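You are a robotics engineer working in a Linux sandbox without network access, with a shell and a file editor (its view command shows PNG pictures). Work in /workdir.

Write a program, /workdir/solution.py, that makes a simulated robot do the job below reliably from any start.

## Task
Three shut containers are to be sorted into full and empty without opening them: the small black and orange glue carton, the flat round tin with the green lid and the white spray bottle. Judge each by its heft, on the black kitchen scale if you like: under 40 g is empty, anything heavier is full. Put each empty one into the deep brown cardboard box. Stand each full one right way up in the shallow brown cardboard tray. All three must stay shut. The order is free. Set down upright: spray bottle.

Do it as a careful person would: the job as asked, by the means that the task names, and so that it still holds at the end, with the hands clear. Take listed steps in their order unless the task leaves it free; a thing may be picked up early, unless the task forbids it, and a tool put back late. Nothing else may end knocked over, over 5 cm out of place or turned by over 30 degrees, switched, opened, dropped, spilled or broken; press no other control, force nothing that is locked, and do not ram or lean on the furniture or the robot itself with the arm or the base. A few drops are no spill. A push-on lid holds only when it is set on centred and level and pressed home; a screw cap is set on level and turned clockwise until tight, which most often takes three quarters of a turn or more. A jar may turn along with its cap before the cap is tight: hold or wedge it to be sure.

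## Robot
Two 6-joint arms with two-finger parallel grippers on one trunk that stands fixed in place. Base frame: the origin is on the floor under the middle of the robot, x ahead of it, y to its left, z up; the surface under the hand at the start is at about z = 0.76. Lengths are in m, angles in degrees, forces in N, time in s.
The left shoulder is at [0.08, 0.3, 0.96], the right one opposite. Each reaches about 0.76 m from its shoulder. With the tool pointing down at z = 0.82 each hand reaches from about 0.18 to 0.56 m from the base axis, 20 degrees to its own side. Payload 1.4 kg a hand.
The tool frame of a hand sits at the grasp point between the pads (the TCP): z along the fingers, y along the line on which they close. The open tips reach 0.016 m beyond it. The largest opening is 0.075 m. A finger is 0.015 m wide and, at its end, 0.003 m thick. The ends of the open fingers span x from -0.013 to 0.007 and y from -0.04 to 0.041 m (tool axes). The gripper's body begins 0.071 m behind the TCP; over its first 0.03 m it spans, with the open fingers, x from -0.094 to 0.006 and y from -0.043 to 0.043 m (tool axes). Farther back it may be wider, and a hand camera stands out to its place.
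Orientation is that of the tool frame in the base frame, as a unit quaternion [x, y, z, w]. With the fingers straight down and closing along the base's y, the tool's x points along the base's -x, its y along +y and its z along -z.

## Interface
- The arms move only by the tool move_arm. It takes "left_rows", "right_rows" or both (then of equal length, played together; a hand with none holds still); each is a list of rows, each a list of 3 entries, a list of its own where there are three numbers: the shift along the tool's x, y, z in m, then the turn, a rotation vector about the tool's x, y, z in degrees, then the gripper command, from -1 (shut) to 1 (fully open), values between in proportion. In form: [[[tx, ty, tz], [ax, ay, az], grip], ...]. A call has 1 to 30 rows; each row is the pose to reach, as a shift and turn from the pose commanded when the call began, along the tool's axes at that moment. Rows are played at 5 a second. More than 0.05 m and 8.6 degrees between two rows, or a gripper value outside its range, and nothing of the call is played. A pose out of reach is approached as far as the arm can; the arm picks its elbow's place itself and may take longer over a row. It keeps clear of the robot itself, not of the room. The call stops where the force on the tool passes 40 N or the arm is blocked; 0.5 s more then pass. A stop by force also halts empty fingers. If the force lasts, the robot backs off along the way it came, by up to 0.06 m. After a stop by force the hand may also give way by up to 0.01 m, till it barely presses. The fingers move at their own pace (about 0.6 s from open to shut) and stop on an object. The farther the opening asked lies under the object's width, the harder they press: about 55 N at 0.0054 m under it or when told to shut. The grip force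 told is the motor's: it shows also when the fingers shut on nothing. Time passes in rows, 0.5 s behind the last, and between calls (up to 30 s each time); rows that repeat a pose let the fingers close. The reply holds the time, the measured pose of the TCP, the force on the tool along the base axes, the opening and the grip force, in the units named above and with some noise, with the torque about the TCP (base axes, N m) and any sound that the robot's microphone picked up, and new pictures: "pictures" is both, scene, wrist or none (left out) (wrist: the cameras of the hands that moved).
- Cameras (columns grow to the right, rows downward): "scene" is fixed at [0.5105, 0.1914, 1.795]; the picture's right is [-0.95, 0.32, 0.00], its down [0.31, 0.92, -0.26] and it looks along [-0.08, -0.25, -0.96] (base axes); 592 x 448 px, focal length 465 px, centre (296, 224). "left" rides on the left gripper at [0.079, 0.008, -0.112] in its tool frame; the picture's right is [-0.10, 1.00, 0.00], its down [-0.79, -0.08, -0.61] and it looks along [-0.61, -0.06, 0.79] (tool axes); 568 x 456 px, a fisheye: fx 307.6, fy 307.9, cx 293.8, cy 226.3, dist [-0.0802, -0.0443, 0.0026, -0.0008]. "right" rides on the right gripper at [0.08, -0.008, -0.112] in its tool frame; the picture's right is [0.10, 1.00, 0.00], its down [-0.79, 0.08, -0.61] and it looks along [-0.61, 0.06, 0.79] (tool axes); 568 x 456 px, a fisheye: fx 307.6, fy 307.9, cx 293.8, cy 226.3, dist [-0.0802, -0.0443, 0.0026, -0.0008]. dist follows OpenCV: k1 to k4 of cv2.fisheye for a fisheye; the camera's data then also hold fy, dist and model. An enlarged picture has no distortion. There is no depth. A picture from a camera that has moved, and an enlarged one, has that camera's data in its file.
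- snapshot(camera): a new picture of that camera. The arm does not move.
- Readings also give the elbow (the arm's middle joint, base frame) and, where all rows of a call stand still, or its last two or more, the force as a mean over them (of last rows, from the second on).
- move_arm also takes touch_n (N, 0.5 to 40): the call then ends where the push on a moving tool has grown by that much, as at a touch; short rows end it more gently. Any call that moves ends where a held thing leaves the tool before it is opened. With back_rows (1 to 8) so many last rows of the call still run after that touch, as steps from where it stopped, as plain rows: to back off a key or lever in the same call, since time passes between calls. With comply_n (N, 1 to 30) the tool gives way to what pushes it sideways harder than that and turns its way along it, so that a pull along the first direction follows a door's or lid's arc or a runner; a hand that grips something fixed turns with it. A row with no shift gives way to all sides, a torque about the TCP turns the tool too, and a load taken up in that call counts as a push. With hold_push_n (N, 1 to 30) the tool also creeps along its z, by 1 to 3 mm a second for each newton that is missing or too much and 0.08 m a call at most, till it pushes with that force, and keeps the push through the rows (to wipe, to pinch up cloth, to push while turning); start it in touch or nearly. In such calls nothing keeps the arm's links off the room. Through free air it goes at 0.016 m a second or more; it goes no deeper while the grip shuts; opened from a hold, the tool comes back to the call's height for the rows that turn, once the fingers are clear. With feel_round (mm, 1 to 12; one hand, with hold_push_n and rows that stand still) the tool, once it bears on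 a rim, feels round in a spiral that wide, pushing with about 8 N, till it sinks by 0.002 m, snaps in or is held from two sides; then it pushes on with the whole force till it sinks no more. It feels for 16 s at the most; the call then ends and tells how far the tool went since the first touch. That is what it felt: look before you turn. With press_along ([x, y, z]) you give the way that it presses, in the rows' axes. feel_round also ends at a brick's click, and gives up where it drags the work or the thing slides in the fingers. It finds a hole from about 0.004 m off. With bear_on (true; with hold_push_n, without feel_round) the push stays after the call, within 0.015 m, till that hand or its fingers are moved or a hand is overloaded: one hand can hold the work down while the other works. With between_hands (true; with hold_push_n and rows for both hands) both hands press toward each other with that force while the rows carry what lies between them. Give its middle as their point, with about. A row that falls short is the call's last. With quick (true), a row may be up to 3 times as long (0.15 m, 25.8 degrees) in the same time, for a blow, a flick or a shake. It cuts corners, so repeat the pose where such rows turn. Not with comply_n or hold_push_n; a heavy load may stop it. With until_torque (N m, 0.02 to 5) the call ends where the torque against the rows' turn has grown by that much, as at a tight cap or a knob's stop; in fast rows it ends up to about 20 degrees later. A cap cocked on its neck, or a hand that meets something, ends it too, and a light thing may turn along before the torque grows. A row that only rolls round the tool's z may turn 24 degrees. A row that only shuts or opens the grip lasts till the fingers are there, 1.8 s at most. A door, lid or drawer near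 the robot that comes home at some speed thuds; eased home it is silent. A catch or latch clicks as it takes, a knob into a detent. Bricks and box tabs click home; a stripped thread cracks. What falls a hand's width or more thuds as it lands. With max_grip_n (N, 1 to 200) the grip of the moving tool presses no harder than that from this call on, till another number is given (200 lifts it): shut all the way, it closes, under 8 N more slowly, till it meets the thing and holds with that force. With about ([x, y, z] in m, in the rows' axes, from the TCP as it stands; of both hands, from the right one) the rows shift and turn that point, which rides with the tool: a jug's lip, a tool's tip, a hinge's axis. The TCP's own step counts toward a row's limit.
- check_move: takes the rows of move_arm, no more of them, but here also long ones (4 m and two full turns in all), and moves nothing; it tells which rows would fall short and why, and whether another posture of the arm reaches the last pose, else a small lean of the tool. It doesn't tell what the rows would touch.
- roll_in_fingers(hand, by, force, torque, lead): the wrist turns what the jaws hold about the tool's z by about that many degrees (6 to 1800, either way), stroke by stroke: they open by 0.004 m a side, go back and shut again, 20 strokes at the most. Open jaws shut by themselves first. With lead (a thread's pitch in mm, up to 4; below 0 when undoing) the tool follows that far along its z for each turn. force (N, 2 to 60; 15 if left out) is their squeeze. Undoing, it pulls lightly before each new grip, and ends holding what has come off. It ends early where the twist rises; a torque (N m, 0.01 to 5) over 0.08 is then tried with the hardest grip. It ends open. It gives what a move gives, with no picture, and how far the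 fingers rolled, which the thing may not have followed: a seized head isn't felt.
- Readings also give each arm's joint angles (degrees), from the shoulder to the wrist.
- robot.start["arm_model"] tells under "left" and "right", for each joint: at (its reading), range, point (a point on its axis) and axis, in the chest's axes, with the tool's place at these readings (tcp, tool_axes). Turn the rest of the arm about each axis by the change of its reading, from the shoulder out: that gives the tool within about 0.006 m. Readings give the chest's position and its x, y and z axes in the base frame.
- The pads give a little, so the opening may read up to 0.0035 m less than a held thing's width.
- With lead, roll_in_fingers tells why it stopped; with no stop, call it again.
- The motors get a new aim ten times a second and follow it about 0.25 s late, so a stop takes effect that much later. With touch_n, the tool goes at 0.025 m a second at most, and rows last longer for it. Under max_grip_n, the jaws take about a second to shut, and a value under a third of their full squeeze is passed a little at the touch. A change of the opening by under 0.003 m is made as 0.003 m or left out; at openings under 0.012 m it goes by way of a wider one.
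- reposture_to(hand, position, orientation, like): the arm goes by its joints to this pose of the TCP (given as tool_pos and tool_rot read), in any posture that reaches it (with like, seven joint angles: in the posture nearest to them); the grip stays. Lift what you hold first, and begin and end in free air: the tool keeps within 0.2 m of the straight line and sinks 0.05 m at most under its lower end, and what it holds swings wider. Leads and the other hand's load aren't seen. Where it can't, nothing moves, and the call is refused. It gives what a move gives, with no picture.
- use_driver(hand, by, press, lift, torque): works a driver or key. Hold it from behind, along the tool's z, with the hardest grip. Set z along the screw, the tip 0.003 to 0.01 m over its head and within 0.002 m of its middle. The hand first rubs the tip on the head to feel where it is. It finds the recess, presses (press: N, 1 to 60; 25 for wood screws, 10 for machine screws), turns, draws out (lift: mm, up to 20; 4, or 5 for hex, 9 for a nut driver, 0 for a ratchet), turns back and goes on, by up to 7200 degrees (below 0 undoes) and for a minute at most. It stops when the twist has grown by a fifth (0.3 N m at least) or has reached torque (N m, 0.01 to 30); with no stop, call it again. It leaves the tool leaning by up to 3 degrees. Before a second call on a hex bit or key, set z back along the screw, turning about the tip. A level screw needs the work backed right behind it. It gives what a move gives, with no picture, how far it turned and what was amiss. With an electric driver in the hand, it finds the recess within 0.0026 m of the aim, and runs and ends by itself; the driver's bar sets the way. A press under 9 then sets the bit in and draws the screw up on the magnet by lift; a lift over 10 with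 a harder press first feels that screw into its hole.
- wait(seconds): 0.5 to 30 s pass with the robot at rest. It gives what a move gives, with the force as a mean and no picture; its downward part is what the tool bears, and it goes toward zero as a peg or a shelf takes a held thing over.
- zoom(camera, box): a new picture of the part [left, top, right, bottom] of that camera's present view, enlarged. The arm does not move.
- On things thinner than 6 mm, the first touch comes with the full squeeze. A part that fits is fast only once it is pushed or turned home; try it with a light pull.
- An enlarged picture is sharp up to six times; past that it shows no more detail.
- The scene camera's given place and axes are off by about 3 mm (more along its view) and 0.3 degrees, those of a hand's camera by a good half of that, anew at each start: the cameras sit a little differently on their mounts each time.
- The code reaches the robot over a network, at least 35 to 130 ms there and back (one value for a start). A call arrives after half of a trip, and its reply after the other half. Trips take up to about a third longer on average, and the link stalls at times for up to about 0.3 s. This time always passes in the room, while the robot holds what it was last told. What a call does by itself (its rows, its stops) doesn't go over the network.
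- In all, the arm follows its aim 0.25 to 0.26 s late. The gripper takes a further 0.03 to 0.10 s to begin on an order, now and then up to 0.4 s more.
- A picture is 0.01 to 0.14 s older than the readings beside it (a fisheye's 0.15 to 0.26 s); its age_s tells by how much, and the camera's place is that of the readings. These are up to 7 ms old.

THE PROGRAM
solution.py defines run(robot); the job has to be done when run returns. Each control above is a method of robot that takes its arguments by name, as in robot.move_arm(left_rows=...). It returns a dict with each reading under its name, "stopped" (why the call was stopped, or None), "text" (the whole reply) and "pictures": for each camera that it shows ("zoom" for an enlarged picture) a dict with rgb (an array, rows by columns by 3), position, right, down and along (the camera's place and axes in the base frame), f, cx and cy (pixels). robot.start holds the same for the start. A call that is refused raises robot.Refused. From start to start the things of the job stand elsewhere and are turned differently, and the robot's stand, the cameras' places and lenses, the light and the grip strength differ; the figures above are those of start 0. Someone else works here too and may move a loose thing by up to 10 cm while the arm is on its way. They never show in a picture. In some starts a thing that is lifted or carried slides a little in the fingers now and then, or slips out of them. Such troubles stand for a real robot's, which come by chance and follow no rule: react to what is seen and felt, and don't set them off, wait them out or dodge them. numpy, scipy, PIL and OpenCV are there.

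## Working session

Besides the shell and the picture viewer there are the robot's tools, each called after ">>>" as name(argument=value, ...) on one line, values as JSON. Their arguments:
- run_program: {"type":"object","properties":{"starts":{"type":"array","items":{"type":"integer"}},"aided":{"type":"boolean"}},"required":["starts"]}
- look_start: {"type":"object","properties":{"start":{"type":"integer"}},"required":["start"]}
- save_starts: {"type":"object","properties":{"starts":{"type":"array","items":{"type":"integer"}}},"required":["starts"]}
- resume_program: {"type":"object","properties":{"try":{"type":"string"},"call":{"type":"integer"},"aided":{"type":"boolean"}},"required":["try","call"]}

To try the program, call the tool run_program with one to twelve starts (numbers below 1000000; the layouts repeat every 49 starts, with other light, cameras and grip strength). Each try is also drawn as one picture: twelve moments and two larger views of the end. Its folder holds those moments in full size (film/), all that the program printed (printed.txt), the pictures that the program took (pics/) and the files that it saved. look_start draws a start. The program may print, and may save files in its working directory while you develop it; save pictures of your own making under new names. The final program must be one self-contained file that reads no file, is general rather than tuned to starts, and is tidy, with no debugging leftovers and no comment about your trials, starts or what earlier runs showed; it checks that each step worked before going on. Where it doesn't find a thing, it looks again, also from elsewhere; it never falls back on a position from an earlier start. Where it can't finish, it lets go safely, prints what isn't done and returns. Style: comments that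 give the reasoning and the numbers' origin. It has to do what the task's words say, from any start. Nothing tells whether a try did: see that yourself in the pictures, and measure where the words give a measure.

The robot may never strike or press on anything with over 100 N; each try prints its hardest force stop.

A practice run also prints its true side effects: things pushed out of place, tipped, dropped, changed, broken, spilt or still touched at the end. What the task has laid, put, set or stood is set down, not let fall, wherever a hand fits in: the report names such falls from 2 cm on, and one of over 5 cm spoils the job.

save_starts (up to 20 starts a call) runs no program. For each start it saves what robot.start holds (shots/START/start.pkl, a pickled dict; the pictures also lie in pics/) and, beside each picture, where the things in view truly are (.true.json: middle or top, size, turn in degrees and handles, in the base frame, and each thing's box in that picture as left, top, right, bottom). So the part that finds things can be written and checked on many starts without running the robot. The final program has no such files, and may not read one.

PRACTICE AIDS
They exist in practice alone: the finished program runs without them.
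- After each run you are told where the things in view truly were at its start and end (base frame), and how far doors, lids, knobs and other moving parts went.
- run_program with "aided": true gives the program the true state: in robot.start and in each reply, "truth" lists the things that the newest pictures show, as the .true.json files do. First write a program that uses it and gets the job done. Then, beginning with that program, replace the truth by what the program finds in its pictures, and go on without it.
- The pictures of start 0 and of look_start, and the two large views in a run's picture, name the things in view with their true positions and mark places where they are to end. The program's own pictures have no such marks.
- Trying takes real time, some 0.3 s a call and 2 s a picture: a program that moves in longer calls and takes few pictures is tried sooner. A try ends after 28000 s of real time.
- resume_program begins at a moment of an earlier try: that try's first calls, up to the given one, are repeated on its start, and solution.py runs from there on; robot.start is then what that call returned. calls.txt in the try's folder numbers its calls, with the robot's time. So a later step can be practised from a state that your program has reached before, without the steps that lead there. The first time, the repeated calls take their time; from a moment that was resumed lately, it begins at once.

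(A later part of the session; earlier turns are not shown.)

```bash
cd /workdir && cat src/50_job.py
```

```text
# ---------------------------------------------------------------------------------------------
# The job
# ---------------------------------------------------------------------------------------------

# Metres a row (at 5 rows a second). The soft arm swings wide of a fast path by centimetres.
FAST, CARRYING, HEAVY_CARRYING, SLOW = 0.04, 0.02, 0.012, 0.008
SURELY_HEAVY = 2.5                 # N: well over both 40 g and what the joints' friction can feign
MOST_STEPS = 30
# (care, berth) in the order in which they are tried; see Planner.
MARGINS = ((1, 0.01), (0.5, 0.01), (0.5, 0), (0.2, 0))


class Job:
    def __init__(self, robot):
        self.arms = [Arm(robot, name) for name in SIDES]
        self.things = {}
        self.planner = Planner(self.things)
        self.lookout = Lookout(robot, self.arms, self.planner)
        self.goals = {}                # "box" or "tray" for each container that has been judged
        # Only the bottle is large enough to be felt, so only it is first taken towards the tray.
        self.too_light_to_feel = {"carton", "tin"}
        self.zero = 0                  # what the empty scale shows

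    # -- What is to be done ---------------------------------------------------------------------

    def stands_in(self, name):
        fixture = name in self.things and self.planner.under(self.things[name].place)
        return fixture.name if fixture else None

    def undone(self):
        return [name for name in CONTAINERS if name not in self.goals or self.stands_in(name) != self.goals[name]]

    def next_goal(self, name):
        return self.goals.get(name, "scale" if name in self.too_light_to_feel else "tray")

    def nearest_arm(self, place):
        return min(self.arms, key=lambda arm: norm(place - arm_base(arm.side)))

    # -- Moving the empty hand ------------------------------------------------------------------

    def travel(self, arm, path):
        """Follow a route, the slower the nearer it comes to anything."""
        room = self.planner.clearance(arm, path, arm.gap)
        arm.follow(path, np.clip(0.5 * minimum_filter1d(room, 9), 0.012, FAST))

    def withdraw(self, arm):
        """Let go and back off, then park out of the scene camera's way."""
        if arm.grasp or arm.grip == -1:
            gap, arm.grasp = (arm.grasp.release if arm.grasp else WIDE_OPEN), None
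            if arm.load:
                arm.load = 0.0
                arm.go(arm.pose(), SLOW)
            arm.open(gap)
        if arm.way_out is not None:
            way_out, arm.way_out = arm.way_out, None
            arm.go(way_out, 0.012)
        if norm(arm.joints - PARKED) > rad(5):
            self.planner.care, self.planner.berth = MARGINS[0]
            path = self.planner.route(arm, PARKED)
            if path is None:
                arm.go(raised(arm.pose(), 0.03), SLOW)
                raise Trouble(f"the {arm.name} arm finds no way out")
            self.travel(arm, path)
            arm.grip = 1.0
            arm.anchor(PARKED)
        if arm.gap < WIDE_OPEN - 0.002:
            arm.open(WIDE_OPEN)

    def visit(self, arm, place, distance, headings=(0, 20, -20, 45, -45)):
        """Bring the hand's camera to where it sees this place; False if there is no way."""
        self.planner.care, self.planner.berth = MARGINS[0]
        path = self.planner.vantage(arm, np.array(place), distance, headings)
        if path is not None:
            self.travel(arm, path)
        return path is not None

    def get_ready(self):
        """Clear the scene camera's view, find the things, and let each arm learn its errors."""
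        for arm in self.arms:
            # Up first, since the hands may start just over a box and nothing has been seen yet.
            arm.anchor(arm.joints)
            if arm.tcp[2] < TABLE + 0.2:
                arm.go(arm.pose() + [-0.03, 0, 0.07, 0, 0], CARRYING)
            arm.follow(np.linspace(arm.joints, PARKED, 20), FAST)
            arm.anchor(PARKED)
        self.lookout.survey()
        for arm in self.arms:
            # Far first, where much is in view; then nearer and turned, to tell the errors apart.
            for place, distance, headings in (((0.48, 0.15 * arm.side), 0.36, (0, 20, -20)),
                                              ((0.48, 0.3 * arm.side), 0.3, (30, 45, -30, 0)),
                                              ((0.52, 0.05 * arm.side), 0.3, (-30, -45, 30, 0))):
                if self.visit(arm, (*place, TABLE), distance, headings):
                    self.lookout.look(arm)
            self.withdraw(arm)

    def look_around(self):
        """Search with the hands' cameras for what the scene camera doesn't show."""
        for name in SHAPES:
            likely = [thing.place for thing in (self.lookout.last_seen.get(name), self.things.get("box")) if thing]
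            everywhere = [np.array([x, y, TABLE]) for x in (0.5, 0.65) for y in (-0.5, -0.25, 0, 0.25, 0.45)]
            for place in likely + everywhere:
                arm = self.nearest_arm(place)
                if name not in self.things:
                    self.withdraw(next(other for other in self.arms if other is not arm))
                    if self.visit(arm, place, 0.34):
                        view = self.lookout.look(arm)
                        self.lookout.search(arm.name, view, [name for name in SHAPES if name not in self.things])
        for arm in self.arms:
            self.withdraw(arm)

    def read_scale(self):
        """Read the display, from other sides too if glare or a shadow spoils it."""
        display = self.things["scale"].world([DISPLAY_X + 0.02, 0, 0.018])
        arm = self.nearest_arm(display)
        for distance, headings in ((0.25, (0, 15, -15)), (0.23, (35, 50, 25)), (0.23, (-35, -50, -25)), (0.32, (0, 20))):
            if self.visit(arm, display, distance, headings):
                grams = self.lookout.read_scale(arm)
                if grams is not None:
                    return grams
        raise Trouble("the scale's display can't be read")

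    def weigh(self, name):
        grams = self.read_scale() - self.zero
        if self.stands_in(name) != "scale" or grams <= 0:
            self.lookout.lose(name)
            raise Trouble(f"the {name} doesn't bear on the scale")
        self.goals[name] = "box" if grams < EMPTY_BELOW else "tray"
        print(f"The {name} weighs {grams} g.")

    # -- Taking and setting down ----------------------------------------------------------------

    def take(self, arm, grasp):
        name, planned = grasp.taken.name, grasp.taken
        self.travel(arm, grasp.route)
        if grasp.gap < WIDE_OPEN:
            arm.open(grasp.gap)
        # Look from the end of the route and once more half way in, just short of the thing.
        for share in (0.5, 0):
            self.lookout.look(arm, name)
            grasp.follow(self.things[name])
            if norm(grasp.taken.place - planned.place) > 0.02:
                raise Trouble(f"the {name} has been moved")
            arm.way_out = grasp.pose + grasp.back
            arm.go(grasp.pose + (share + 0.5) * grasp.back, SLOW, within=0.003, tries=2 - 2 * bool(share))
            miss = arm.go(grasp.pose + share * grasp.back, SLOW, within=0.003, tries=2 - bool(share))
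        if norm(miss) > 0.008:
            raise Trouble(f"the hand can't get round the {name}")
        arm.shut(GRIP_FORCE[name])
        grasp.closed_at(arm.pose())
        arm.grasp = grasp
        if not arm.holds():
            raise Trouble(f"the fingers haven't closed on the {name}")

    def lift(self, arm):
        """Take up the weight by degrees, so that the arm neither sags nor drags the thing, and heft it."""
        start, name = arm.grasp.pose, arm.grasp.held.name
        while arm.go(raised(start, 0.015), SLOW)[2] < -0.009:
            arm.load += 1.5
            if arm.load > 14:          # the payload
                raise Trouble(f"the {name} doesn't come up")
        arm.go(raised(start, 0.025), SLOW)
        weight = arm.heft()
        arm.load = weight if weight > SURELY_HEAVY else 0.0
        if weight <= SURELY_HEAVY:
            self.too_light_to_feel.add(name)
        elif name not in self.goals:
            self.goals[name] = "tray"
            print(f"The {name} weighs about {weight / 0.00981:.0f} g.")

    def plan_delivery(self, arm, goals):
        """The first of these (goal, test of the spot) that the held thing can be brought to."""
        for goal, then in [*goals, ("table", None)]:
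            for self.planner.care, self.planner.berth in MARGINS:
                if goal == "table" or goal in self.things:
                    delivery = self.planner.delivery(arm, arm.grasp, arm.pose(), goal, then)
                    if delivery:
                        return goal, *delivery[1:]
        raise Trouble(f"there is no place for the {arm.grasp.held.name}")

    def bring(self, arm, goals):
        """Carry the held thing to over its place, making sure that this is still as it was."""
        name, stride = arm.grasp.held.name, HEAVY_CARRYING if arm.load else CARRYING
        for _ in range(4):
            goal, pose, way = self.plan_delivery(arm, goals)
            arm.way_out = None
            arm.follow(arm.joints_for(np.vstack([arm.way_to(arm.pose(), way[0]), way])[1:], rad(3)), stride)
            before = dict(self.things)
            self.lookout.survey()
            if goal in self.things and name != "bottle":      # the bottle fills the hand camera's view
                self.lookout.look(arm, goal)
            moved = [other for other, thing in before.items() if other != name and (
                other not in self.things or norm(self.things[other].place - thing.place) > 0.008)]
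            if not moved:
                return carried_along(pose, before[goal], self.things[goal]) if goal != "table" else pose
        raise Trouble("the things keep moving")

    def set_down(self, arm, pose):
        grasp = arm.grasp
        arm.go(np.r_[pose[:2], arm.pose()[2], pose[3:]], SLOW, within=0.003, tries=2)
        arm.go(raised(pose, 0.012), SLOW, within=0.004, tries=1)
        # Aim a little under the surface: the soft arm then rests the thing on it with about 1 N.
        miss = arm.go(raised(pose, -0.005), 0.005)
        if miss[2] > 0.02:
            arm.go(raised(pose, 0.06), SLOW)
            raise Trouble(f"the {grasp.held.name} has met something on its way down")
        arm.load = 0.0
        arm.go(np.r_[pose[:2], arm.pose()[2] - 0.002, pose[3:]], 0.005)
        pose = arm.pose()
        thing = grasp.thing_at(pose)
        self.things[thing.name] = thing.moved((self.planner.level(thing.place) - thing.place[2]) * UP)
        arm.grasp = None
        arm.open(grasp.release)
        back = np.r_[turn(2, pose[3] - grasp.pose[3]) @ grasp.back[:3], 0, 0]
        arm.go(pose + back, SLOW)
        self.lookout.look(arm, thing.name)

    def move_next(self):
        """Move one container on: what lies on the scale first, the bottle that could tip last."""
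        on_scale = [name for name in CONTAINERS if self.stands_in(name) == "scale"]
        names = sorted(self.undone(), key=lambda name: name not in on_scale)
        for (self.planner.care, self.planner.berth), name in itertools.product(MARGINS, names):
            goal = self.next_goal(name)
            if name in self.things and goal in self.things and not (goal == "scale" and on_scale):
                plan = self.planner.plan(self.arms, self.things[name], goal)
                if plan:
                    arm, grasp, first_goal, then = plan
                    self.take(arm, grasp)
                    self.lift(arm)
                    goals = [(first_goal, then)] if self.next_goal(name) == goal else [(self.next_goal(name), None)]
                    self.set_down(arm, self.bring(arm, goals))
                    return True
        return False

    def step(self):
        """One step from a fresh look. False when nothing more is to be done, or can be."""
        for arm in self.arms:
            if arm.holds():
                self.set_down(arm, self.bring(arm, [(self.next_goal(arm.grasp.held.name), None)]))
        for name in CONTAINERS:
            if name not in self.goals and self.stands_in(name) == "scale":
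                self.weigh(name)
        for arm in self.arms:
            self.withdraw(arm)
        self.lookout.survey()
        if len(self.things) < len(SHAPES):
            self.look_around()
        return self.move_next()

    def work(self):
        self.get_ready()
        for _ in range(MOST_STEPS):
            try:
                if not self.step():
                    break
            except Trouble as trouble:
                print(f"Trying again: {trouble}.")
        undone = self.undone()
        print(f"Not done: the {', the '.join(undone)}." if undone else "All three are sorted.")


def run(robot):
    Job(robot).work()
```

```bash
cd /workdir && cat src/40_plan.py
```

```text
# ---------------------------------------------------------------------------------------------
# Planning
# ---------------------------------------------------------------------------------------------

FIXTURES = ("box", "tray", "scale")
CONTAINERS = ("carton", "tin", "bottle")
# The carton is light card and gets little; the full bottle hangs on friction alone and gets all.
GRIP_FORCE = {"carton": 8, "tin": 22, "bottle": 70}
CLUTTER_HEIGHT = 0.08              # other things on the table (card holders, cups) are lower
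TRUNK = [Thing(name, [0, 0, 0], 0, Shape([Part(block(*size))])) for name, size in
         (("chest", (-0.08, 0.15, -0.385, 0.385, 0.8, 0.9)), ("mast", (-0.03, 0.09, -0.05, 0.05, 0.9, 1.8)))]


def carried_along(pose, before, after):
    """A pose that keeps its place relative to a thing whose known place has changed."""
    return np.r_[after.world(before.local(pose[:3])), pose[3] + wrap(after.yaw - before.yaw), pose[4]]


class Grasp:
    """A way to take a thing: the pose, the way there, the openings, and how the thing then hangs."""

    def __init__(self, thing, spot, tips, heading, tilt, width, gap, cost, square=True, deeper=0.0):
        """The fingertips reach down to `tips` over the thing's foot, either side of `spot` in it.

        `square`: the pads close on flat sides, which turns the thing into line with them.
        """
        axes = pose_axes(np.array([0, 0, 0, heading, tilt]))
        pad = axes @ [-0.003, 0, 0.009] - deeper * turn(2, heading)[:, 0]
        lowest = (finger_outline(0)[0][:4] @ axes[2]).min()
        tcp = thing.world([*spot, tips]) - [pad[0], pad[1], lowest]
        self.pose = np.r_[tcp, heading, tilt]
        # Flat things are taken from straight above, a tall one along the fingers but never from below.
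        self.back = np.r_[np.maximum(-0.075 * axes[:, 2], [-1, -1, 0]) if tips > 0.1 else 0.06 * UP, 0, 0]
        self.width, self.gap, self.cost, self.square = width, gap, cost, square
        self.release = min(gap, width + (0.035 if tips > 0.1 else 0.012))
        yaw = thing.yaw - heading
        aligned = np.pi * round(yaw / np.pi) if square else yaw
        offset = turn(2, -heading) @ (thing.world([*spot, 0]) - tcp) - turn(2, aligned) @ [*spot, 0]
        self.held = Thing(thing.name, offset, aligned, thing.shape)
        self.taken, self.route = thing, None

    def follow(self, thing):
        """Shift the grasp to the thing as it has been seen anew."""
        self.back[:3] = turn(2, thing.yaw - self.taken.yaw) @ self.back[:3]
        self.pose, self.taken = carried_along(self.pose, self.taken, thing), thing

    def closed_at(self, pose):
        """The fingers centre the thing between them, but the rest of a miss stays in the hold."""
        miss = (pose - self.pose)[:3] @ turn(2, self.pose[3])
        self.held, self.pose = self.held.moved(-miss * [1, 0, 1]), pose

    def thing_at(self, pose):
        return Thing(self.held.name, pose[:3] + turn(2, pose[3]) @ self.held.place,
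                     pose[3] + self.held.yaw, self.held.shape)

    def pose_for(self, places, headings):
        """The poses that put the held thing at these places."""
        return np.c_[places - turn(2, headings) @ self.held.place, headings,
                     np.full(len(headings), self.pose[4])]

    def held_points(self):
        """Points all over the held thing, in the tool frame."""
        return self.held.world(self.held.shape.skin) @ turn(1, np.pi - self.pose[4])


def grasps_for(thing, side):
    """Ways to take a thing, with a cost that prefers a forgiving grasp and an easy posture."""
    bearing = np.arctan2(*(thing.place - arm_base(side))[1::-1])
    around = bearing + rad(np.arange(-100, 101, 10))
    if thing.name == "carton":
        # High up and across its width: that leaves the hand's wide part above the deep box's rim.
        for flip, tilt, gap in itertools.product((0, np.pi), range(-30, 51, 10), (WIDE_OPEN, 0.052)):
            yield Grasp(thing, (-0.002, 0), 0.009, thing.yaw + flip, rad(tilt), 0.034, gap,
                        abs(tilt) / 50 + (gap < WIDE_OPEN))
    elif thing.name == "tin":
        # The lid is wider than the body, so the pads must come down over its skirt.
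        for heading, tilt in itertools.product(around, (10, 18, 25, 31, 38, 45)):
            yield Grasp(thing, (0, 0), 0.003, heading, rad(tilt), 0.066, WIDE_OPEN,
                        abs(heading - bearing) + abs(tilt - 25) / 50, square=False)
    else:
        # By the head's flat sides, over the neck and well behind the trigger: it then hangs plumb.
        for flip, skew, tilt, deeper in itertools.product((0, np.pi), (0, -10, 10, -20, 20, -28, 28),
                                                          (35, 48, 60, 75, 88), (0.008, 0)):
            yield Grasp(thing, (0, 0), 0.234, thing.yaw + flip + rad(skew), rad(tilt), 0.024, WIDE_OPEN,
                        abs(skew) / 12 + abs(tilt - 60) / 50 + 0.3 * (not deeper), deeper=deeper)
        # Where the arm can't line up with the head, the round collar can be taken from the side.
        # Pointing a little upwards keeps the fingers' sloping backs under the head's tail.
        for heading, tilt, gap in itertools.product(around, (100, 110), (0.075, 0.06, 0.05)):
            yield Grasp(thing, (0, 0), 0.191, heading, rad(tilt), 0.0324, gap, 4 - 10 * gap, square=False)


def strain(joints):
    """A cost for postures near the joints' limits, where corrections would run out of room."""
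    spare = np.minimum(joints - JOINT_LOW, JOINT_HIGH - joints).min(axis=(-1, -2))
    return np.maximum(0, 1 - spare / rad(20)) ** 2 * 1.5


class Planner:
    """Collision-free moves among the known things."""

    def __init__(self, things):
        self.things = things
        self.footprints, self.resting = [], []
        # The margins, lowered when nothing else is possible. The bottle tips at under a newton,
        # so it gets a berth on top of them.
        self.care, self.berth = 1.0, 0.01
        self.random = np.random.default_rng(0)

    def chart(self):
        """Only the ground between the job's things is known to be table, and free of clutter."""
        for thing in self.things.values():
            self.footprints += list(thing.world(thing.shape.corners)[:, :2])
            # A box may overhang the table's edge, but its middle can't.
            self.resting += list(thing.place[:2] + ring(0.025, 0.025, 0, count=8)[:, :2])
        free, table = ConvexHull(self.footprints + [(0, 0.7), (0, -0.7)]), ConvexHull(self.resting)
        self.footprints, self.resting = list(free.points[free.vertices]), list(table.points[table.vertices])
        self.free, self.table = free.equations, table.equations

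    def under(self, place):
        """The fixture that a thing at this place stands in or on, or None."""
        for name in FIXTURES:
            fixture = self.things.get(name)
            if fixture and np.all(abs(fixture.local(place)[:2]) < fixture.shape.corners.max(axis=0)[:2]):
                return fixture
        return None

    def level(self, place):
        fixture = self.under(place)
        return TABLE + (fixture.shape.parts[0].corners[:, 2].max() if fixture else 0)

    def clearance(self, arm, joints, gap, grasp=None, ground=None, ignore=None):
        """For each row of joints, how far the arm and what it holds keep from everything.

        `ground` is the place at which the hand works: there the fingertips and the held thing
        may come down to the surface.
        """
        balls = hand_balls(gap)
        low = balls[:, 2] > 0
        slack = np.full(len(balls), 0.07)       # the things are sure to have a hand's room about them
        if grasp:
            held = grasp.held_points()
            balls = np.vstack([balls, np.c_[held, np.zeros(len(held))]])
            low, slack = np.r_[low, np.ones(len(held), bool)], np.r_[slack, np.full(len(held), 0.025)]
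            ignore = grasp.held.name
        shape = joints.shape[:-1]
        joints = joints.reshape(-1, 6)
        result = np.full(len(joints), -1.0)
        valid = ~np.isnan(joints).any(axis=1)
        tcp, axes, links = arm.truly(joints[valid])
        forearm = links[:, 1:2] + (links[:, 2:3] - links[:, 1:2]) * np.linspace(0.4, 1, 5)[:, None]
        points = np.concatenate([tcp[:, None] + balls[:, :3] @ np.swapaxes(axes, 1, 2),
                                 forearm, links[:, 3:]], axis=1)
        radius = np.r_[balls[:, 3], np.full(7, 0.045)]
        low, slack = np.r_[low, np.zeros(7, bool)], np.r_[slack, np.full(7, 0.07)]
        support = None if ground is None else self.under(ground)
        room = points[..., 2] - (TABLE if ground is None else self.level(ground) - 0.1 * low)
        room = np.minimum(room, np.maximum(points[..., 2] - TABLE - CLUTTER_HEIGHT,
                                           inside_by(self.free, points) + slack))
        for thing in [*TRUNK, *self.things.values()]:
            if thing.name != ignore:
                berth = self.berth * (thing.name == "bottle")
                room = np.minimum(room, thing.distance(points, bare=thing is support) - berth)
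        result[valid] = (room - radius).min(axis=1)
        return result.reshape(shape)

    def route(self, arm, goal):
        """A joint path for the empty hand: free ways grow from both ends until they meet."""
        ends = np.array([arm.joints, goal])
        end_room, end_tcp = self.clearance(arm, ends, arm.gap), forward(arm.side, ends)[0]

        def free_part(a, b):
            path = np.linspace(a, b, 2 + int(abs(b - a).max() / rad(2)))
            # Near its ends the path need only be as free as the ends themselves.
            away = norm(forward(arm.side, path)[0][:, None] - end_tcp, axis=2)
            need = np.minimum(0.025 * self.care, (end_room - 0.003 + 0.15 * away).min(axis=1))
            blocked = self.clearance(arm, path, arm.gap) < need
            return (path[:int(0.7 * blocked.argmax())], False) if blocked.any() else (path, True)

        high = np.array([np.r_[q[0], PARKED[1:3], q[3:]] for q in ends])
        aims = [ends.mean(axis=0), (ends + high).mean(axis=0) / 2, high[1], high[0]]
        for k in range(150):
            towards_high = ends[k % 2] + self.random.random() * (high[k % 2] - ends[k % 2])
            aims.append(np.clip(towards_high + self.random.normal(0, 0.25, 6), JOINT_LOW, JOINT_HIGH))
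        trees = [[ends[:1]], [ends[1:]]]
        for aim in aims:
            met = True
            for tree in trees:
                way = min(tree, key=lambda way: norm(way[-1] - aim))
                more, arrived = free_part(way[-1], aim)
                tree.append(np.vstack([way, more]))
                met &= arrived
            if met:
                path = np.vstack([trees[0][-1], trees[1][-1][::-1]])
                for _ in range(12):                   # cut off detours
                    i, j = np.sort(self.random.choice(len(path), 2, replace=False))
                    cut, arrived = free_part(path[i], path[j])
                    path = np.vstack([path[:i], cut, path[j + 1:]]) if arrived else path
                return path
        return None

    def vantage(self, arm, target, distance, headings=(0, 20, -20, 45, -45), margin=0.03):
        """A path to where the hand's camera sees the target from that far, beyond the fingertips."""
        bearing = np.arctan2(*(target - arm_base(arm.side))[1::-1])
        for heading, tilt in itertools.product(headings, (5, 15, 25, 35, 45)):
            pose = np.r_[0, 0, 0, bearing + rad(heading), rad(tilt)]
            # The camera sits at (0.08, 0, -0.112); 18 degrees off the tool's axis it sees best.
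            seen = [0.08, 0, -0.112] + distance * np.array([-np.sin(rad(18)), 0, np.cos(rad(18))])
            pose[:3] = target - pose_axes(pose) @ seen
            joints = arm.joints_for(pose)
            if self.clearance(arm, joints, arm.gap) > margin:
                path = self.route(arm, joints)
                if path is not None:
                    return path
        return None

    def takes(self, arm, thing):
        """The grasps that this arm can make, best first."""
        grasps, result = list(grasps_for(thing, arm.side)), []
        ways = arm.joints_for(np.array([[g.pose + share * g.back for share in np.linspace(0, 1, 5)]
                                        + [raised(g.pose, 0.03)] for g in grasps]))
        for grasp, joints in zip(grasps, ways):
            if np.isnan(joints).any():
                continue
            room = self.clearance(arm, joints, grasp.gap, ground=thing.place, ignore=thing.name).min()
            # The thing itself: with open fingers on the way in, and with nearly shut ones.
            checks = [(grasp.gap, share) for share in np.linspace(0, 0.6, 6)]
            checks += [] if grasp.square else [(grasp.width + 0.006, 0)]
            fits = min((thing.distance((grasp.pose + share * grasp.back)[:3]
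                                       + hand_balls(gap)[:, :3] @ pose_axes(grasp.pose).T)
                        - hand_balls(gap)[:, 3]).min() for gap, share in checks)
            if room > 0.007 * self.care and fits > 0.002:
                grasp.cost += 100 * max(0, 0.02 - room) + 200 * max(0, 0.004 - fits) + strain(joints)
                result.append(grasp)
        return sorted(result, key=lambda grasp: grasp.cost)

    def spots(self, arm, grasp, goal):
        """Poses that set the held thing down at the goal, and how much each is disliked."""
        if goal == "table":
            places = np.array([(x, y, TABLE) for x in np.arange(0.25, 0.7, 0.03)
                               for y in np.arange(-0.3, 0.31, 0.03)])
            places = places[(inside_by(self.table, places) > 0.01) & [not self.under(p) for p in places]]
            costs = 8 * norm(places[:, :2] - [0.42, 0], axis=1)       # both arms reach there with ease
            headings = rad(np.arange(0, 360, 20))
        else:
            fixture = self.things[goal]
            xs, ys = {"scale": ((0, 0.015, 0.03), (-0.02, 0, 0.02)), "box": ((-0.03, 0, 0.03), (0,)),
                      "tray": (np.arange(-0.07, 0.071, 0.01), (-0.028, 0, 0.028))}[goal]
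            local = np.array([(x, y, 0) for x in xs for y in ys])
            places = fixture.world(local)
            places[:, 2] = self.level(fixture.place)
            costs = 10 * abs(local[:, 1]) + 5 * abs(local[:, 0])
            if goal == "tray":      # at one end, to leave room; a tall thing at the far one
                costs -= 25 * abs(local[:, 0])
                costs -= 60 * (grasp.held.shape.height - 0.05) * (norm(places[:, :2], axis=1) - norm(fixture.place[:2]))
            headings = fixture.yaw - grasp.held.yaw + rad(np.arange(0, 360, 15))
        count = len(places)
        places, costs = np.repeat(places, len(headings), axis=0), np.repeat(costs, len(headings))
        poses = grasp.pose_for(places, np.tile(headings, count))
        if goal == "scale":         # wholly on the platform, clear of the display
            corners = grasp.held.world(grasp.held.shape.corners)
            corners = fixture.local(poses[:, None, :3] + corners @ np.swapaxes(turn(2, poses[:, 3]), 1, 2))
            on = np.all((corners[..., :2] > [-0.06, -0.08]) & (corners[..., :2] < [0.105, 0.08]), axis=(1, 2))
            poses, costs = poses[on], costs[on]
        return poses, costs

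    def carry(self, arm, grasp, start, end):
        """The lowest way from one pose to another: up, across over the table, and down."""
        foot = -grasp.held.place[2]
        margin = 0.018 * self.care
        across = unit((end - start)[1::-1] * [-1, 1])
        # What slips should land on the table, whose edge faces the robot.
        edge = min(start[0], end[0], np.min(self.resting, axis=0)[0]) - 0.005 - 0.2 * (1 - self.care)
        for height in TABLE + foot + np.array([0.056, 0.08, 0.112, 0.14, 0.18]):
            up, over = (np.r_[pose[:2], height, pose[3:]] for pose in (start, end))
            if np.isnan(arm.joints_for(np.vstack([arm.way_to(start, up), arm.way_to(over, end)]))).any():
                continue
            # Beside a wall the ends may be tight, but they must be free above what is below them.
            ends = self.clearance(arm, arm.joints_for(np.array([up, over, raised(up, -0.012), raised(over, -0.012)])),
                                  grasp.width, grasp)
            if ends[:2].min() < margin / 3 or ends.min() < 0:
                continue
            for aside in (0, 0.04, -0.04, 0.08, -0.08, 0.13, -0.13, 0.19, -0.19):
                way = arm.way_to(up, over)
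                way[:, :2] += np.outer(np.sin(np.linspace(0, np.pi, len(way))), aside * across)
                joints = arm.joints_for(way)
                if np.isnan(joints).any() or abs(np.diff(joints, axis=0)).max() > 0.35 or way[:, 0].min() < edge:
                    continue
                need = np.minimum(*(ends[k] - 0.002 + 0.2 * norm((way - way[-k])[:, :2], axis=1) for k in (0, 1)))
                need = np.minimum(margin, need)
                if all(np.all(self.clearance(arm, joints[rows], grasp.width, grasp) >= need[rows])
                       for rows in (np.s_[2::5], np.s_[:])):      # a coarse pass first saves time
                    return way
        return None

    def delivery(self, arm, grasp, start, goal, then=None):
        """Where and by which way to set the held thing down: (cost, pose, way across), or None.

        `then` can turn a spot down by the thing as it would stand there.
        """
        poses, costs = self.spots(arm, grasp, goal)
        joints = arm.joints_for(np.stack([raised(poses, dz) for dz in (0, 0.02, 0.045)] + [poses + grasp.back], axis=1))
        costs = costs + strain(joints) + 0.3 * abs(joints[:, 0, 5] - arm.joints_for(start, 1)[5])
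        able = np.argsort(costs)[:min(400, np.isfinite(costs).sum())]       # NaN is sorted last
        if not len(able):
            return None
        poses, joints, costs = poses[able], joints[able], costs[able]
        ground = grasp.thing_at(poses[0]).place
        room = np.minimum(self.clearance(arm, joints[:, :3], grasp.release, grasp, ground).min(axis=1),
                          self.clearance(arm, joints[:, 3], grasp.release, None, ground, grasp.held.name))
        wanted = 0.035 if goal == "table" else 0.02
        costs += 200 * np.maximum(0, wanted - room)
        order = [k for k in np.argsort(costs) if room[k] > 0.005 * self.care]
        for k in order[:2] + order[2:60:6]:
            way = self.carry(arm, grasp, start, poses[k])
            if way is not None and (then is None or then(grasp.thing_at(poses[k]))):
                return costs[k] + 10 * (way[0, 2] - poses[k, 2]), poses[k], way
        return None

    def transfer(self, arm, thing, goal, then=None, choices=3):
        """The best grasp by which this arm can bring a thing to the goal: (cost, grasp), or None."""
        plans, tried = [], set()
        for grasp in self.takes(arm, thing):
            # Grasps that hold the thing alike can be delivered alike.
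            kind = (grasp.pose[4], grasp.width, round(np.cos(grasp.held.yaw), 1) * (thing.shape.period > 0))
            if kind not in tried:
                tried.add(kind)
                delivery = self.delivery(arm, grasp, grasp.pose, goal, then)
                grasp.route = delivery and self.route(arm, arm.joints_for(grasp.pose + grasp.back))
                if grasp.route is not None:
                    plans.append((grasp.cost + delivery[0], grasp))
                if len(plans) == choices:
                    break
        return min(plans, key=lambda plan: plan[0], default=None)

    def onward(self, arm, goal):
        """A test of whether that arm could take a thing on to the goal from where it is set down."""
        answers = {}

        def test(thing):
            key = (*thing.place.round(2), round(thing.yaw, 1) * (thing.shape.period > 0))
            if key not in answers and sum(not a for a in answers.values()) < 6:    # else it's hopeless
                answers[key] = self.transfer(arm, thing, goal, choices=1) is not None
            return answers.get(key, False)
        return test

    def plan(self, arms, thing, goal):
        """(arm, grasp, goal, then) of the next move: to the goal, or to within the other arm's reach."""
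        direct = [(plan, arm) for arm in arms if (plan := self.transfer(arm, thing, goal))]
        if direct:
            (_, grasp), arm = min(direct, key=lambda option: option[0][0])
            return arm, grasp, goal, None
        finisher = min(arms, key=lambda arm: norm(self.things[goal].place - arm_base(arm.side)))
        for arm in sorted(arms, key=lambda arm: arm is finisher):
            plan = self.transfer(arm, thing, "table", self.onward(finisher, goal), choices=1)
            if plan:
                return arm, plan[1], "table", self.onward(finisher, goal)
        return None
```

```bash
cd /workdir && cat src/45_lookout.py src/20_vision.py src/25_display.py
```

```text
# ---------------------------------------------------------------------------------------------
# Keeping track of the things
# ---------------------------------------------------------------------------------------------

WITHIN_REACH = (0.25, 0.88, -0.7, 0.6)      # x and y limits of the table that the arms can work on


class Lookout:
    """Keeps the known things, and what is known of the arms' errors, true to the pictures."""

    def __init__(self, robot, arms, planner):
        self.robot, self.arms, self.planner, self.things = robot, arms, planner, planner.things
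        self.last_seen = {}

    def held(self):
        """Bring the places of held things up to date, and return their names."""
        carried = [arm.grasp.thing_at(arm.pose()) for arm in self.arms if arm.grasp]
        self.things.update((thing.name, thing) for thing in carried)
        return [thing.name for thing in carried]

    def lose(self, name):
        if name in self.things:
            self.last_seen[name] = self.things.pop(name)

    def view(self, camera, box=None):
        """A new picture, or an enlarged part of one, with the robot blocked out."""
        if box:
            view = View(self.robot.zoom(camera=camera, box=box)["pictures"]["zoom"])
        else:
            view = View(self.robot.snapshot(camera=camera)["pictures"][camera])
        for arm in self.arms:
            if camera == arm.name:      # its place is reckoned from the readings and shares their errors
                tcp, axes, _ = arm.truly(arm.joints)
                view.shift(np.r_[rotation_vector(axes @ arm.axes.T), tcp - arm.tcp], arm.tcp)
            if camera in (arm.name, "scene"):
                for body in arm.bodies(whole=camera == "scene"):
                    view.block_out(body)
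        return view

    def close_up(self, camera, view, points):
        pixels, size = view.project(points), np.array(view.rgb.shape[1::-1])
        middle = (pixels.min(axis=0) + pixels.max(axis=0)) / 2
        half = np.minimum(np.maximum(np.ptp(pixels, axis=0) / 2 + 10, 40), size / 2)
        middle = np.clip(middle, half, size - half)
        return self.view(camera, np.r_[middle - half, middle + half].astype(int).tolist())

    def taken(self, thing, unsure):
        """Whether a known thing of the same kind stands there already."""
        return any(other.overlaps(thing) for name, other in self.things.items()
                   if name not in unsure and name != thing.name and (name in FIXTURES) == (thing.name in FIXTURES))

    def sightings(self, camera, view, name, unsure):
        """Places where the view shows this thing, as (how well, thing), each checked close up."""
        others, shape, found = list(self.things.values()), SHAPES[name], []
        for score, thing in candidates(view, name, shape, TABLE, WITHIN_REACH, 4):
            if name in CONTAINERS:      # on the scale or in a box it is a little nearer the camera
                sight = thing.place + shape.plan[0, 0, 2] * UP - view.eye
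                thing = thing.moved(sight / sight[2] * (self.planner.level(thing.place) - TABLE))
            thing = fit(view, [thing], [0.01], others, (3, 2, 2))[0][0]
            borne, share = support(view, thing, others)
            again = any(norm(thing.place - other.place) < 0.01 for _, other in found)
            if (score > 0.45 and borne > 0.5 and share > 0.25 and tints_fit(view, thing, others)
                    and not again and not self.taken(thing, unsure)):
                if camera == "scene":
                    close = self.close_up(camera, view, thing.world(shape.corners))
                    thing = fit(close, [thing], [0.005], others, (12, 8, 5, 3))[0][0]
                    borne = (borne + support(close, thing, others)[0]) / 2
                if borne > 0.6:
                    found.append((borne + score, thing))
        return found

    def search(self, camera, view, names):
        """Look for these things, and put them on the list where they are found."""
        unsure = set(names)
        # Box and tray look alike from above, so they compete for the same sightings.
        for rivals in (("box", "tray"), ("scale",), ("bottle",), ("carton",), ("tin",)):
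            found = [pair for name in rivals if name in names for pair in self.sightings(camera, view, name, unsure)]
            for _, thing in sorted(found, key=lambda pair: -pair[0]):
                if thing.name in unsure and not self.taken(thing, unsure):
                    self.things[thing.name] = thing
                    unsure.remove(thing.name)
        if len(self.things) > 0:
            self.planner.chart()

    def survey(self):
        """Check all things with the scene camera, and search for those that aren't where they were."""
        view, held = self.view("scene"), self.held()
        others = list(self.things.values())
        doubted = [name for name in SHAPES if name not in self.things]
        for thing in others:
            # Hand and scene camera may disagree by a few millimetres without anything having moved.
            seen = fit(view, [thing], [0.004], others, (3, 2, 2))[0][0]
            borne, share = support(view, seen, others)
            if thing.name not in held and share > 0.25:
                if borne < 0.75 or norm(seen.place - thing.place) > 0.004:
                    doubted.append(thing.name)
                if borne < 0.4 and share > 0.4:
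                    self.lose(thing.name)
        self.search("scene", view, doubted)

    def look(self, arm, target=None):
        """Correct the arm's readings, and the target's place, by a picture of the hand's camera."""
        effect, before = arm.expect()
        view, pivot, held = self.view(arm.name), arm.truly(arm.joints)[0], self.held()
        others = list(self.things.values())
        things = [thing for thing in others
                  if thing.name not in held and visible_edges(view, thing, others)[1] > 0.1]

        def attempt(things, pan, reaches):
            trial, spin = copy.copy(view), view.axes[:, :2] @ pan
            change = np.r_[spin, np.cross(view.eye - pivot, spin)]       # a turn about the lens
            trial.shift(change, pivot)
            leeways = [0.008 if thing.name == target else 0.002 for thing in things]
            fitted, change, after = fit(trial, things, leeways, others, reaches, (pivot + change[3:], before, change))
            supports = [support(trial, thing, others) for thing in fitted]
            score = sum((borne - 0.3) * share * (1 + (thing.name == target))
                        for thing, (borne, share) in zip(fitted, supports))
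            return score, pan, trial, fitted, supports, change, after

        # A fit only finds edges within about 2 degrees, so it starts from a grid of camera turns
        # as wide as the doubt about the camera's aim and the target's place.
        distance = norm(self.things[target].place - view.eye) if target else 0.3
        doubt = np.sqrt(np.trace(before[:3, :3]) / 3 + (np.trace(before[3:, 3:]) / 3 + 0.004 ** 2) / distance ** 2)
        grid = rad(2.5) * np.array(list(itertools.product(range(-4, 5), repeat=2)))
        best = max((attempt(things, pan, (10, 6, 3)) for pan in grid[norm(grid, axis=1) < 2.5 * doubt]),
                   key=lambda result: result[0])
        things = [thing for thing, (borne, _) in zip(things, best[4]) if borne > 0.4]
        score, _, view, fitted, supports, change, after = attempt(things, best[1], (10, 6, 4, 3, 2))
        believable = score > 0.1 and change @ np.linalg.solve(before, change) < 40
        if believable:
            arm.learn(effect, before, change, after)
        seen = [thing for thing, (borne, _) in zip(fitted, supports) if thing.name == target and borne > 0.5]
        if target and not (believable and seen):
            self.lose(target)
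            raise Trouble(f"the {target} isn't where it was")
        self.things.update((thing.name, thing) for thing in seen)
        return view

    def read_scale(self, arm):
        """Grams on the display if two enlarged pictures agree on them, else None."""
        view, scale = self.look(arm, "scale"), self.things["scale"]
        frame = scale.world(oblong(DISPLAY_X - 0.02, DISPLAY_X + 0.02, -0.04, 0.04, 0.018))
        readings = []
        for _ in range(2):
            close = self.close_up(arm.name, view, frame)
            readings.append(read_display(close, fit(close, [scale], [0.003], [], (16, 10, 6, 4))[0][0]))
        return readings[0] if readings[0] == readings[1] else None


# ---------------------------------------------------------------------------------------------
# Seeing
# ---------------------------------------------------------------------------------------------

def step_strength(change, step):
    """How well a change of colour fits the expected step: its size, less where it runs against."""
    size = norm(change, axis=-1)
    return np.where(np.any(step, axis=-1), (size + (change * step).sum(axis=-1)) / 2, size)


def sample(image, pixels):
    """Bilinear samples at an array of (column, row); a pixel's middle is at +0.5."""
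    grid = (pixels.reshape(len(pixels), -1, 2) - 0.5).astype(np.float32)
    values = cv2.remap(image, grid[..., 0], grid[..., 1], cv2.INTER_LINEAR)
    return values.reshape(pixels.shape[:-1] + image.shape[2:])


class View:
    """A picture with its camera. `usable` is 0 where the robot or the lens's rim is in the way."""

    def __init__(self, picture):
        self.rgb = picture["rgb"]
        self.eye = np.array(picture["position"], float)
        self.axes = rotation(rotation_vector(
            np.array([picture["right"], picture["down"], picture["along"]]).T))
        self.focal = np.array([picture["f"], picture.get("fy", picture["f"])])
        self.centre = np.array([picture["cx"], picture["cy"]])
        self.fisheye = picture.get("dist")
        # Logarithms turn a shadow into a plain offset of the brightness; the 8 tames dark grain.
        log = np.log(cv2.GaussianBlur(self.rgb.astype(np.float32), (0, 0), 0.7) + 8)
        self.colour = np.dstack([log.mean(axis=-1), 2 * (log[..., 0] - log[..., 1]),
                                 1.5 * (log[..., 1] - log[..., 2])])
        self.usable = np.zeros(self.rgb.shape[:2], np.float32)
        self.usable[3:-3, 3:-3] = 1
        if self.fisheye is not None:
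            rows, columns = np.indices(self.usable.shape)
            off_axis = np.hypot(columns - self.centre[0], rows - self.centre[1])
            self.usable[off_axis > 0.88 * self.focal[0]] = 0

    def project(self, points):
        seen = (np.asarray(points) - self.eye) @ self.axes
        if self.fisheye is None:
            return self.centre + self.focal * seen[..., :2] / np.maximum(seen[..., 2:], 1e-3)
        aside = norm(seen[..., :2], axis=-1, keepdims=True) + 1e-12
        angle = np.minimum(np.arctan2(aside, seen[..., 2:]), 1.25)  # the lens model folds back later
        bent = angle * np.polyval([*self.fisheye[::-1], 1], angle ** 2)
        return self.centre + self.focal * seen[..., :2] * bent / aside

    def shift(self, change, pivot):
        """Move the camera: a rotation vector about the pivot, then a shift."""
        spin = rotation(change[:3])
        self.eye, self.axes = pivot + spin @ (self.eye - pivot) + change[3:], spin @ self.axes

    def block_out(self, corners):
        """Mark what a convex body covers as unusable (its chords are sampled, as they bend)."""
        chords = corners[:, None, None] + (corners[None, :, None] - corners[:, None, None]) \
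            * np.linspace(0, 1, 5)[:, None]
        hull = cv2.convexHull(self.project(chords.reshape(-1, 3)).astype(np.int32))
        cv2.fillConvexPoly(self.usable, hull, 0)

    def shows(self, points, things=()):
        shown = sample(self.usable, self.project(points)) > 0.5
        for thing in things:
            shown &= ~thing.hides(points, self.eye)
        return shown

    def normals(self, edges):
        """Pixels, inward normals and lengths in the picture of these edge samples."""
        pixels = self.project(edges[:, 0])
        along = self.project(edges[:, 0] + edges[:, 1]) - pixels
        normal = unit(along[:, ::-1] * [-1, 1])
        inward = self.project(edges[:, 0] + 0.001 * edges[:, 2]) - pixels
        normal[(normal * inward).sum(axis=1) < 0] *= -1
        return pixels, normal, norm(along, axis=1)

    def nearest_edges(self, pixels, normal, steps, reach):
        """Offset along each normal of the best edge within reach, and its clearness (0 to 1)."""
        offsets = np.arange(-reach - 1, reach + 1.01, 0.5)
        line = pixels[:, None] + normal[:, None] * offsets[:, None]
        sideways = normal[:, None, ::-1] * [-1, 1]
        profile = sum(sample(self.colour, line + k * sideways) for k in (-1.5, 0, 1.5)) / 3
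        strength = step_strength((profile[:, 4:] - profile[:, :-4]) / 2, steps[:, None])
        offsets = offsets[2:-2]
        # The root keeps a strong edge nearby from drawing the match off a fair one right here.
        peak = strength >= np.maximum(np.roll(strength, 1, axis=1), np.roll(strength, -1, axis=1))
        peak[:, [0, -1]] = False
        best = (peak * np.sqrt(strength.clip(0)) * np.exp(-(offsets / reach) ** 2)).argmax(axis=1)
        found = np.take_along_axis(strength * peak, best[:, None], axis=1)[:, 0]
        return offsets[best], np.clip((found - GRAIN) / (CLEAR_EDGE - GRAIN), 0, 1)


GRAIN, CLEAR_EDGE = 0.015, 0.06    # change of log colour per pixel: the table's grain, a real edge
CELL = 0.0025                      # cell of the search grid: about one pixel of the scene camera


def edge_map(slopes, direction, step):
    """Where a picture has an edge whose inside lies in that direction (0 to 1, a cell's leeway)."""
    cos, sin = np.cos(direction), np.sin(direction)
    across = step_strength(cos * slopes[0] + sin * slopes[1], step)
    along = norm(cos * slopes[1] - sin * slopes[0], axis=-1)
    return cv2.dilate(np.clip((across - along) / CLEAR_EDGE, 0, 1).astype(np.float32), np.ones((2, 2)))


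def candidates(view, name, shape, level, area, count):
    """The best places for a shape standing at that level within (x0, x1, y0, y1).

    Redrawn as if seen from straight above at the height of the shape's plan, the picture shows
    that plan in its true size wherever it is, so only place and turn have to be tried.
    """
    pad = int(shape.radius / CELL) + 2
    xs, ys = (np.arange(low - pad * CELL, high + pad * CELL, CELL) for low, high in (area[:2], area[2:]))
    grid = np.stack(np.meshgrid(xs, ys, level + shape.plan[0, 0, 2], indexing="ij"), axis=-1)[:, :, 0]
    pixels = view.project(grid)
    pitch = norm(pixels[len(xs) // 2, 1:] - pixels[len(xs) // 2, :-1], axis=-1).mean()
    flat = sample(cv2.GaussianBlur(view.colour, (0, 0), max(0.1, 0.4 * pitch)), pixels)
    usable = cv2.erode(sample(view.usable, pixels), np.ones((3, 3))) > 0.9
    slopes, maps = np.gradient(flat, axis=(0, 1)), {}
    yaws = np.arange(0, shape.period + 1e-9, 2 * CELL / shape.radius)
    best = np.zeros((len(xs) - 2 * pad, len(ys) - 2 * pad), np.float32)
    best_yaw = best.copy()
    for yaw in yaws:
        score = np.zeros_like(best)
        for point, _, inward, step in shape.plan:
            sector = round((np.arctan2(inward[1], inward[0]) + yaw) * 8 / np.pi) % 16
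            if (sector, *step) not in maps:
                # What is out of sight counts as a faint edge: neither for nor against the place.
                maps[(sector, *step)] = np.where(usable, edge_map(slopes, sector * np.pi / 8, step),
                                                 np.float32(0.25))
            i, j = np.round((turn(2, yaw) @ point)[:2] / CELL).astype(int) + pad
            score += maps[(sector, *step)][i:i + score.shape[0], j:j + score.shape[1]]
        best_yaw[score > best] = yaw
        best = np.maximum(best, score)
    found = []
    for _ in range(count):
        i, j = np.unravel_index(best.argmax(), best.shape)
        place = (xs[i + pad] - CELL / 2, ys[j + pad] - CELL / 2, level)  # dilation adds half a cell
        found.append((best[i, j] / len(shape.plan), Thing(name, place, best_yaw[i, j], shape)))
        best[max(0, i - 5):i + 6, max(0, j - 5):j + 6] = 0
    return found


def visible_edges(view, thing, others):
    """The thing's edges that this view should show, and what share of them all that is."""
    edges = thing.edges(view.eye)
    edges = edges[~thing.hides(edges[:, 0], view.eye)]
    shown = view.shows(edges[:, 0], [other for other in others if other.name != thing.name])
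    length = norm(edges[:, 1], axis=1)
    return edges[shown], length[shown].sum() / length.sum()


def fit(view, things, leeways, others, reaches, camera=None):
    """Move things, and the camera if it has a prior, until their edges lie on the picture's.

    leeways: for each thing, how far off its place may be. reaches: the search width in pixels of
    each round. camera: (pivot, covariance, change made so far) of the camera's pose.
    Returns the fitted things, the camera's whole change and the covariance of that.
    """
    pivot, covariance, change = camera or (view.eye, np.eye(6) * 1e-12, np.zeros(6))
    state = np.r_[change, np.zeros(3 * len(things))]
    prior = np.diag(np.r_[np.zeros(6), np.outer(leeways, [1, 1, 6]).ravel() ** -2.0])
    prior[:6, :6] = np.linalg.inv(covariance)
    fitted, information = list(things), prior
    for reach in reaches:
        rows, offsets, weights = [], [], []
        for k, thing in enumerate(fitted):
            edges = visible_edges(view, thing, others)[0]
            if len(edges) < 4:
                continue
            pixels, normal, length = view.normals(edges)
            offset, clear = view.nearest_edges(pixels, normal, edges[:, 3], reach)
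            pull = np.stack([((view.project(edges[:, 0] + nudge) - pixels) * normal).sum(axis=1) / 1e-5
                             for nudge in np.eye(3) * 1e-5], axis=1)
            row = np.zeros((len(edges), len(state)))
            row[:, :3], row[:, 3:6] = np.cross(pull, edges[:, 0] - pivot), -pull
            row[:, 6 + 3 * k:9 + 3 * k] = np.c_[pull[:, :2], np.cross(edges[:, 0] - thing.place, pull)[:, 2]]
            rows.append(row)
            offsets.append(offset)
            weights.append(clear * length / 10)       # ten pixels of edge count as one measurement
        if not rows:
            break
        rows, offsets, weights = np.vstack(rows), np.concatenate(offsets), np.concatenate(weights)
        step = np.zeros(len(state))
        for _ in range(4):                            # edges that fit badly lose their say
            trust = weights / (1 + ((offsets - rows @ step) / (0.3 + reach / 4)) ** 2)
            information = rows.T @ (rows * trust[:, None]) + prior
            step = np.linalg.solve(information, rows.T @ (trust * offsets) - prior @ state)
        state += step
        view.shift(step[:6], pivot)
        pivot = pivot + step[3:6]
        fitted = [thing.moved(np.append(delta[:2], 0), delta[2] * (thing.shape.period > 0))
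                  for thing, delta in zip(things, state[6:].reshape(-1, 3))]
    return fitted, state[:6], np.linalg.inv(information)[:6, :6]


def support(view, thing, others):
    """The share of the thing's visible edges that the picture bears out, and the share visible."""
    edges, share = visible_edges(view, thing, others)
    if len(edges) < 4:
        return 0.0, 0.0
    pixels, normal, length = view.normals(edges)
    # The shapes are good to about 1.5 mm, which is several pixels from close by.
    leeway = max(1.0, 0.0015 * view.focal[0] / norm(edges[:, 0] - view.eye, axis=1).mean())
    offset, clear = view.nearest_edges(pixels, normal, edges[:, 3], 2 * leeway)
    return np.average(clear * (abs(offset) <= leeway), weights=length + 1e-9), share


def tints_fit(view, thing, others):
    """False if a patch of the thing is in view and has the wrong colour."""
    shares = np.array(list(itertools.product(np.linspace(0, 1, 7), repeat=2)))
    for corners, (least, most) in thing.shape.tints:
        points = thing.world(corners[0] + shares @ (corners[[1, 3]] - corners[0]))
        shown = view.shows(points, [other for other in others if other.name != thing.name])
        if shown.mean() > 0.5:
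            colour = np.median(sample(view.colour, view.project(points[shown])), axis=0)
            if np.any((colour < least) | (colour > most)):
                return False
    return True


# The display's characters, traced from enlarged pictures: 10 rows of 7 cells, ink from 0 to 9.
GLYPHS = {
    "0": "0477740 3763683 6710286 7710177 7700178 7700178 7710177 6720286 3764682 0377730",
    "1": "0267400 4667400 4237400 0037400 0037400 0037400 0037400 0037400 2357633 6777777",
    "2": "1477751 4753685 4510187 0000386 0002772 0037730 0376200 3761000 6754444 6777777",
    "3": "0478751 4863685 3510286 0000384 0037840 0025773 0000187 5610188 5864686 1477751",
    "4": "0003760 0016760 0055660 0262660 0540660 3610660 6533773 5666776 0000660 0000660",
    "5": "3778884 4843331 5820000 5835530 5877884 3310287 0000078 4500187 5864784 1577740",
    "6": "0266651 2663574 4620121 6612310 6666773 6631376 6610067 5610177 3753575 0367741",
    "7": "5666676 3333476 0000472 0002750 0005610 0037400 0056100 0265000 0374000 0463000",
    "8": "1578751 5842585 6710286 4731484 0587850 3753584 7710187 7710188 5742586 1577751",
    "9": "1467740 4753673 6610176 6600177 5720377 2676677 0132177 2310275 4754772 1567620",
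    "g": "1688467 5952598 8810188 8800078 8810188 6941498 2898588 0121088 4851496 1688861",
}


def glyphs_shown(view, scale):
    """The characters on the display from left to right, each as ink in 10 rows of 7 cells."""
    cell = 0.0002
    down, right = np.mgrid[-0.0114:0.0114:cell, -0.0294:0.0294:cell]
    spots = np.stack([DISPLAY_X - down, -right, np.full(down.shape, 0.018)], axis=-1)
    if not view.shows(scale.world(spots[::20, ::20].reshape(-1, 3))).all():
        return []
    grey = sample(view.rgb.mean(axis=-1).astype(np.float32), view.project(scale.world(spots)))
    paper = cv2.morphologyEx(grey, cv2.MORPH_CLOSE, np.ones((25, 25)))    # wider than any stroke
    ink = 1 - grey / (paper + 1)
    ink = np.clip(ink / max(np.percentile(ink, 97), 0.1), 0, 1)
    _, _, boxes, _ = cv2.connectedComponentsWithStats((ink > 0.5).astype(np.uint8))
    # Real characters keep off the frame and cover more than 6 square mm.
    return [cv2.resize(ink[y:y + h, x:x + w], (7, 10), interpolation=cv2.INTER_AREA)
            for x, y, w, h, area in sorted(map(tuple, boxes[1:]))
            if area * cell ** 2 > 6e-6 and x > 0 and x + w < ink.shape[1]]


def read_display(view, scale):
    """Grams on the display, or None unless it clearly shows digits and a g."""
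    text = ""
    for glyph in glyphs_shown(view, scale):
        likeness, character = max(
            (np.corrcoef(glyph.ravel(), [int(c) for c in cells.replace(" ", "")])[0, 1], character)
            for character, cells in GLYPHS.items())
        text += character if likeness > 0.85 else "?"
    return int(text[:-1]) if text.endswith("g") and text[:-1].isdigit() else None
```

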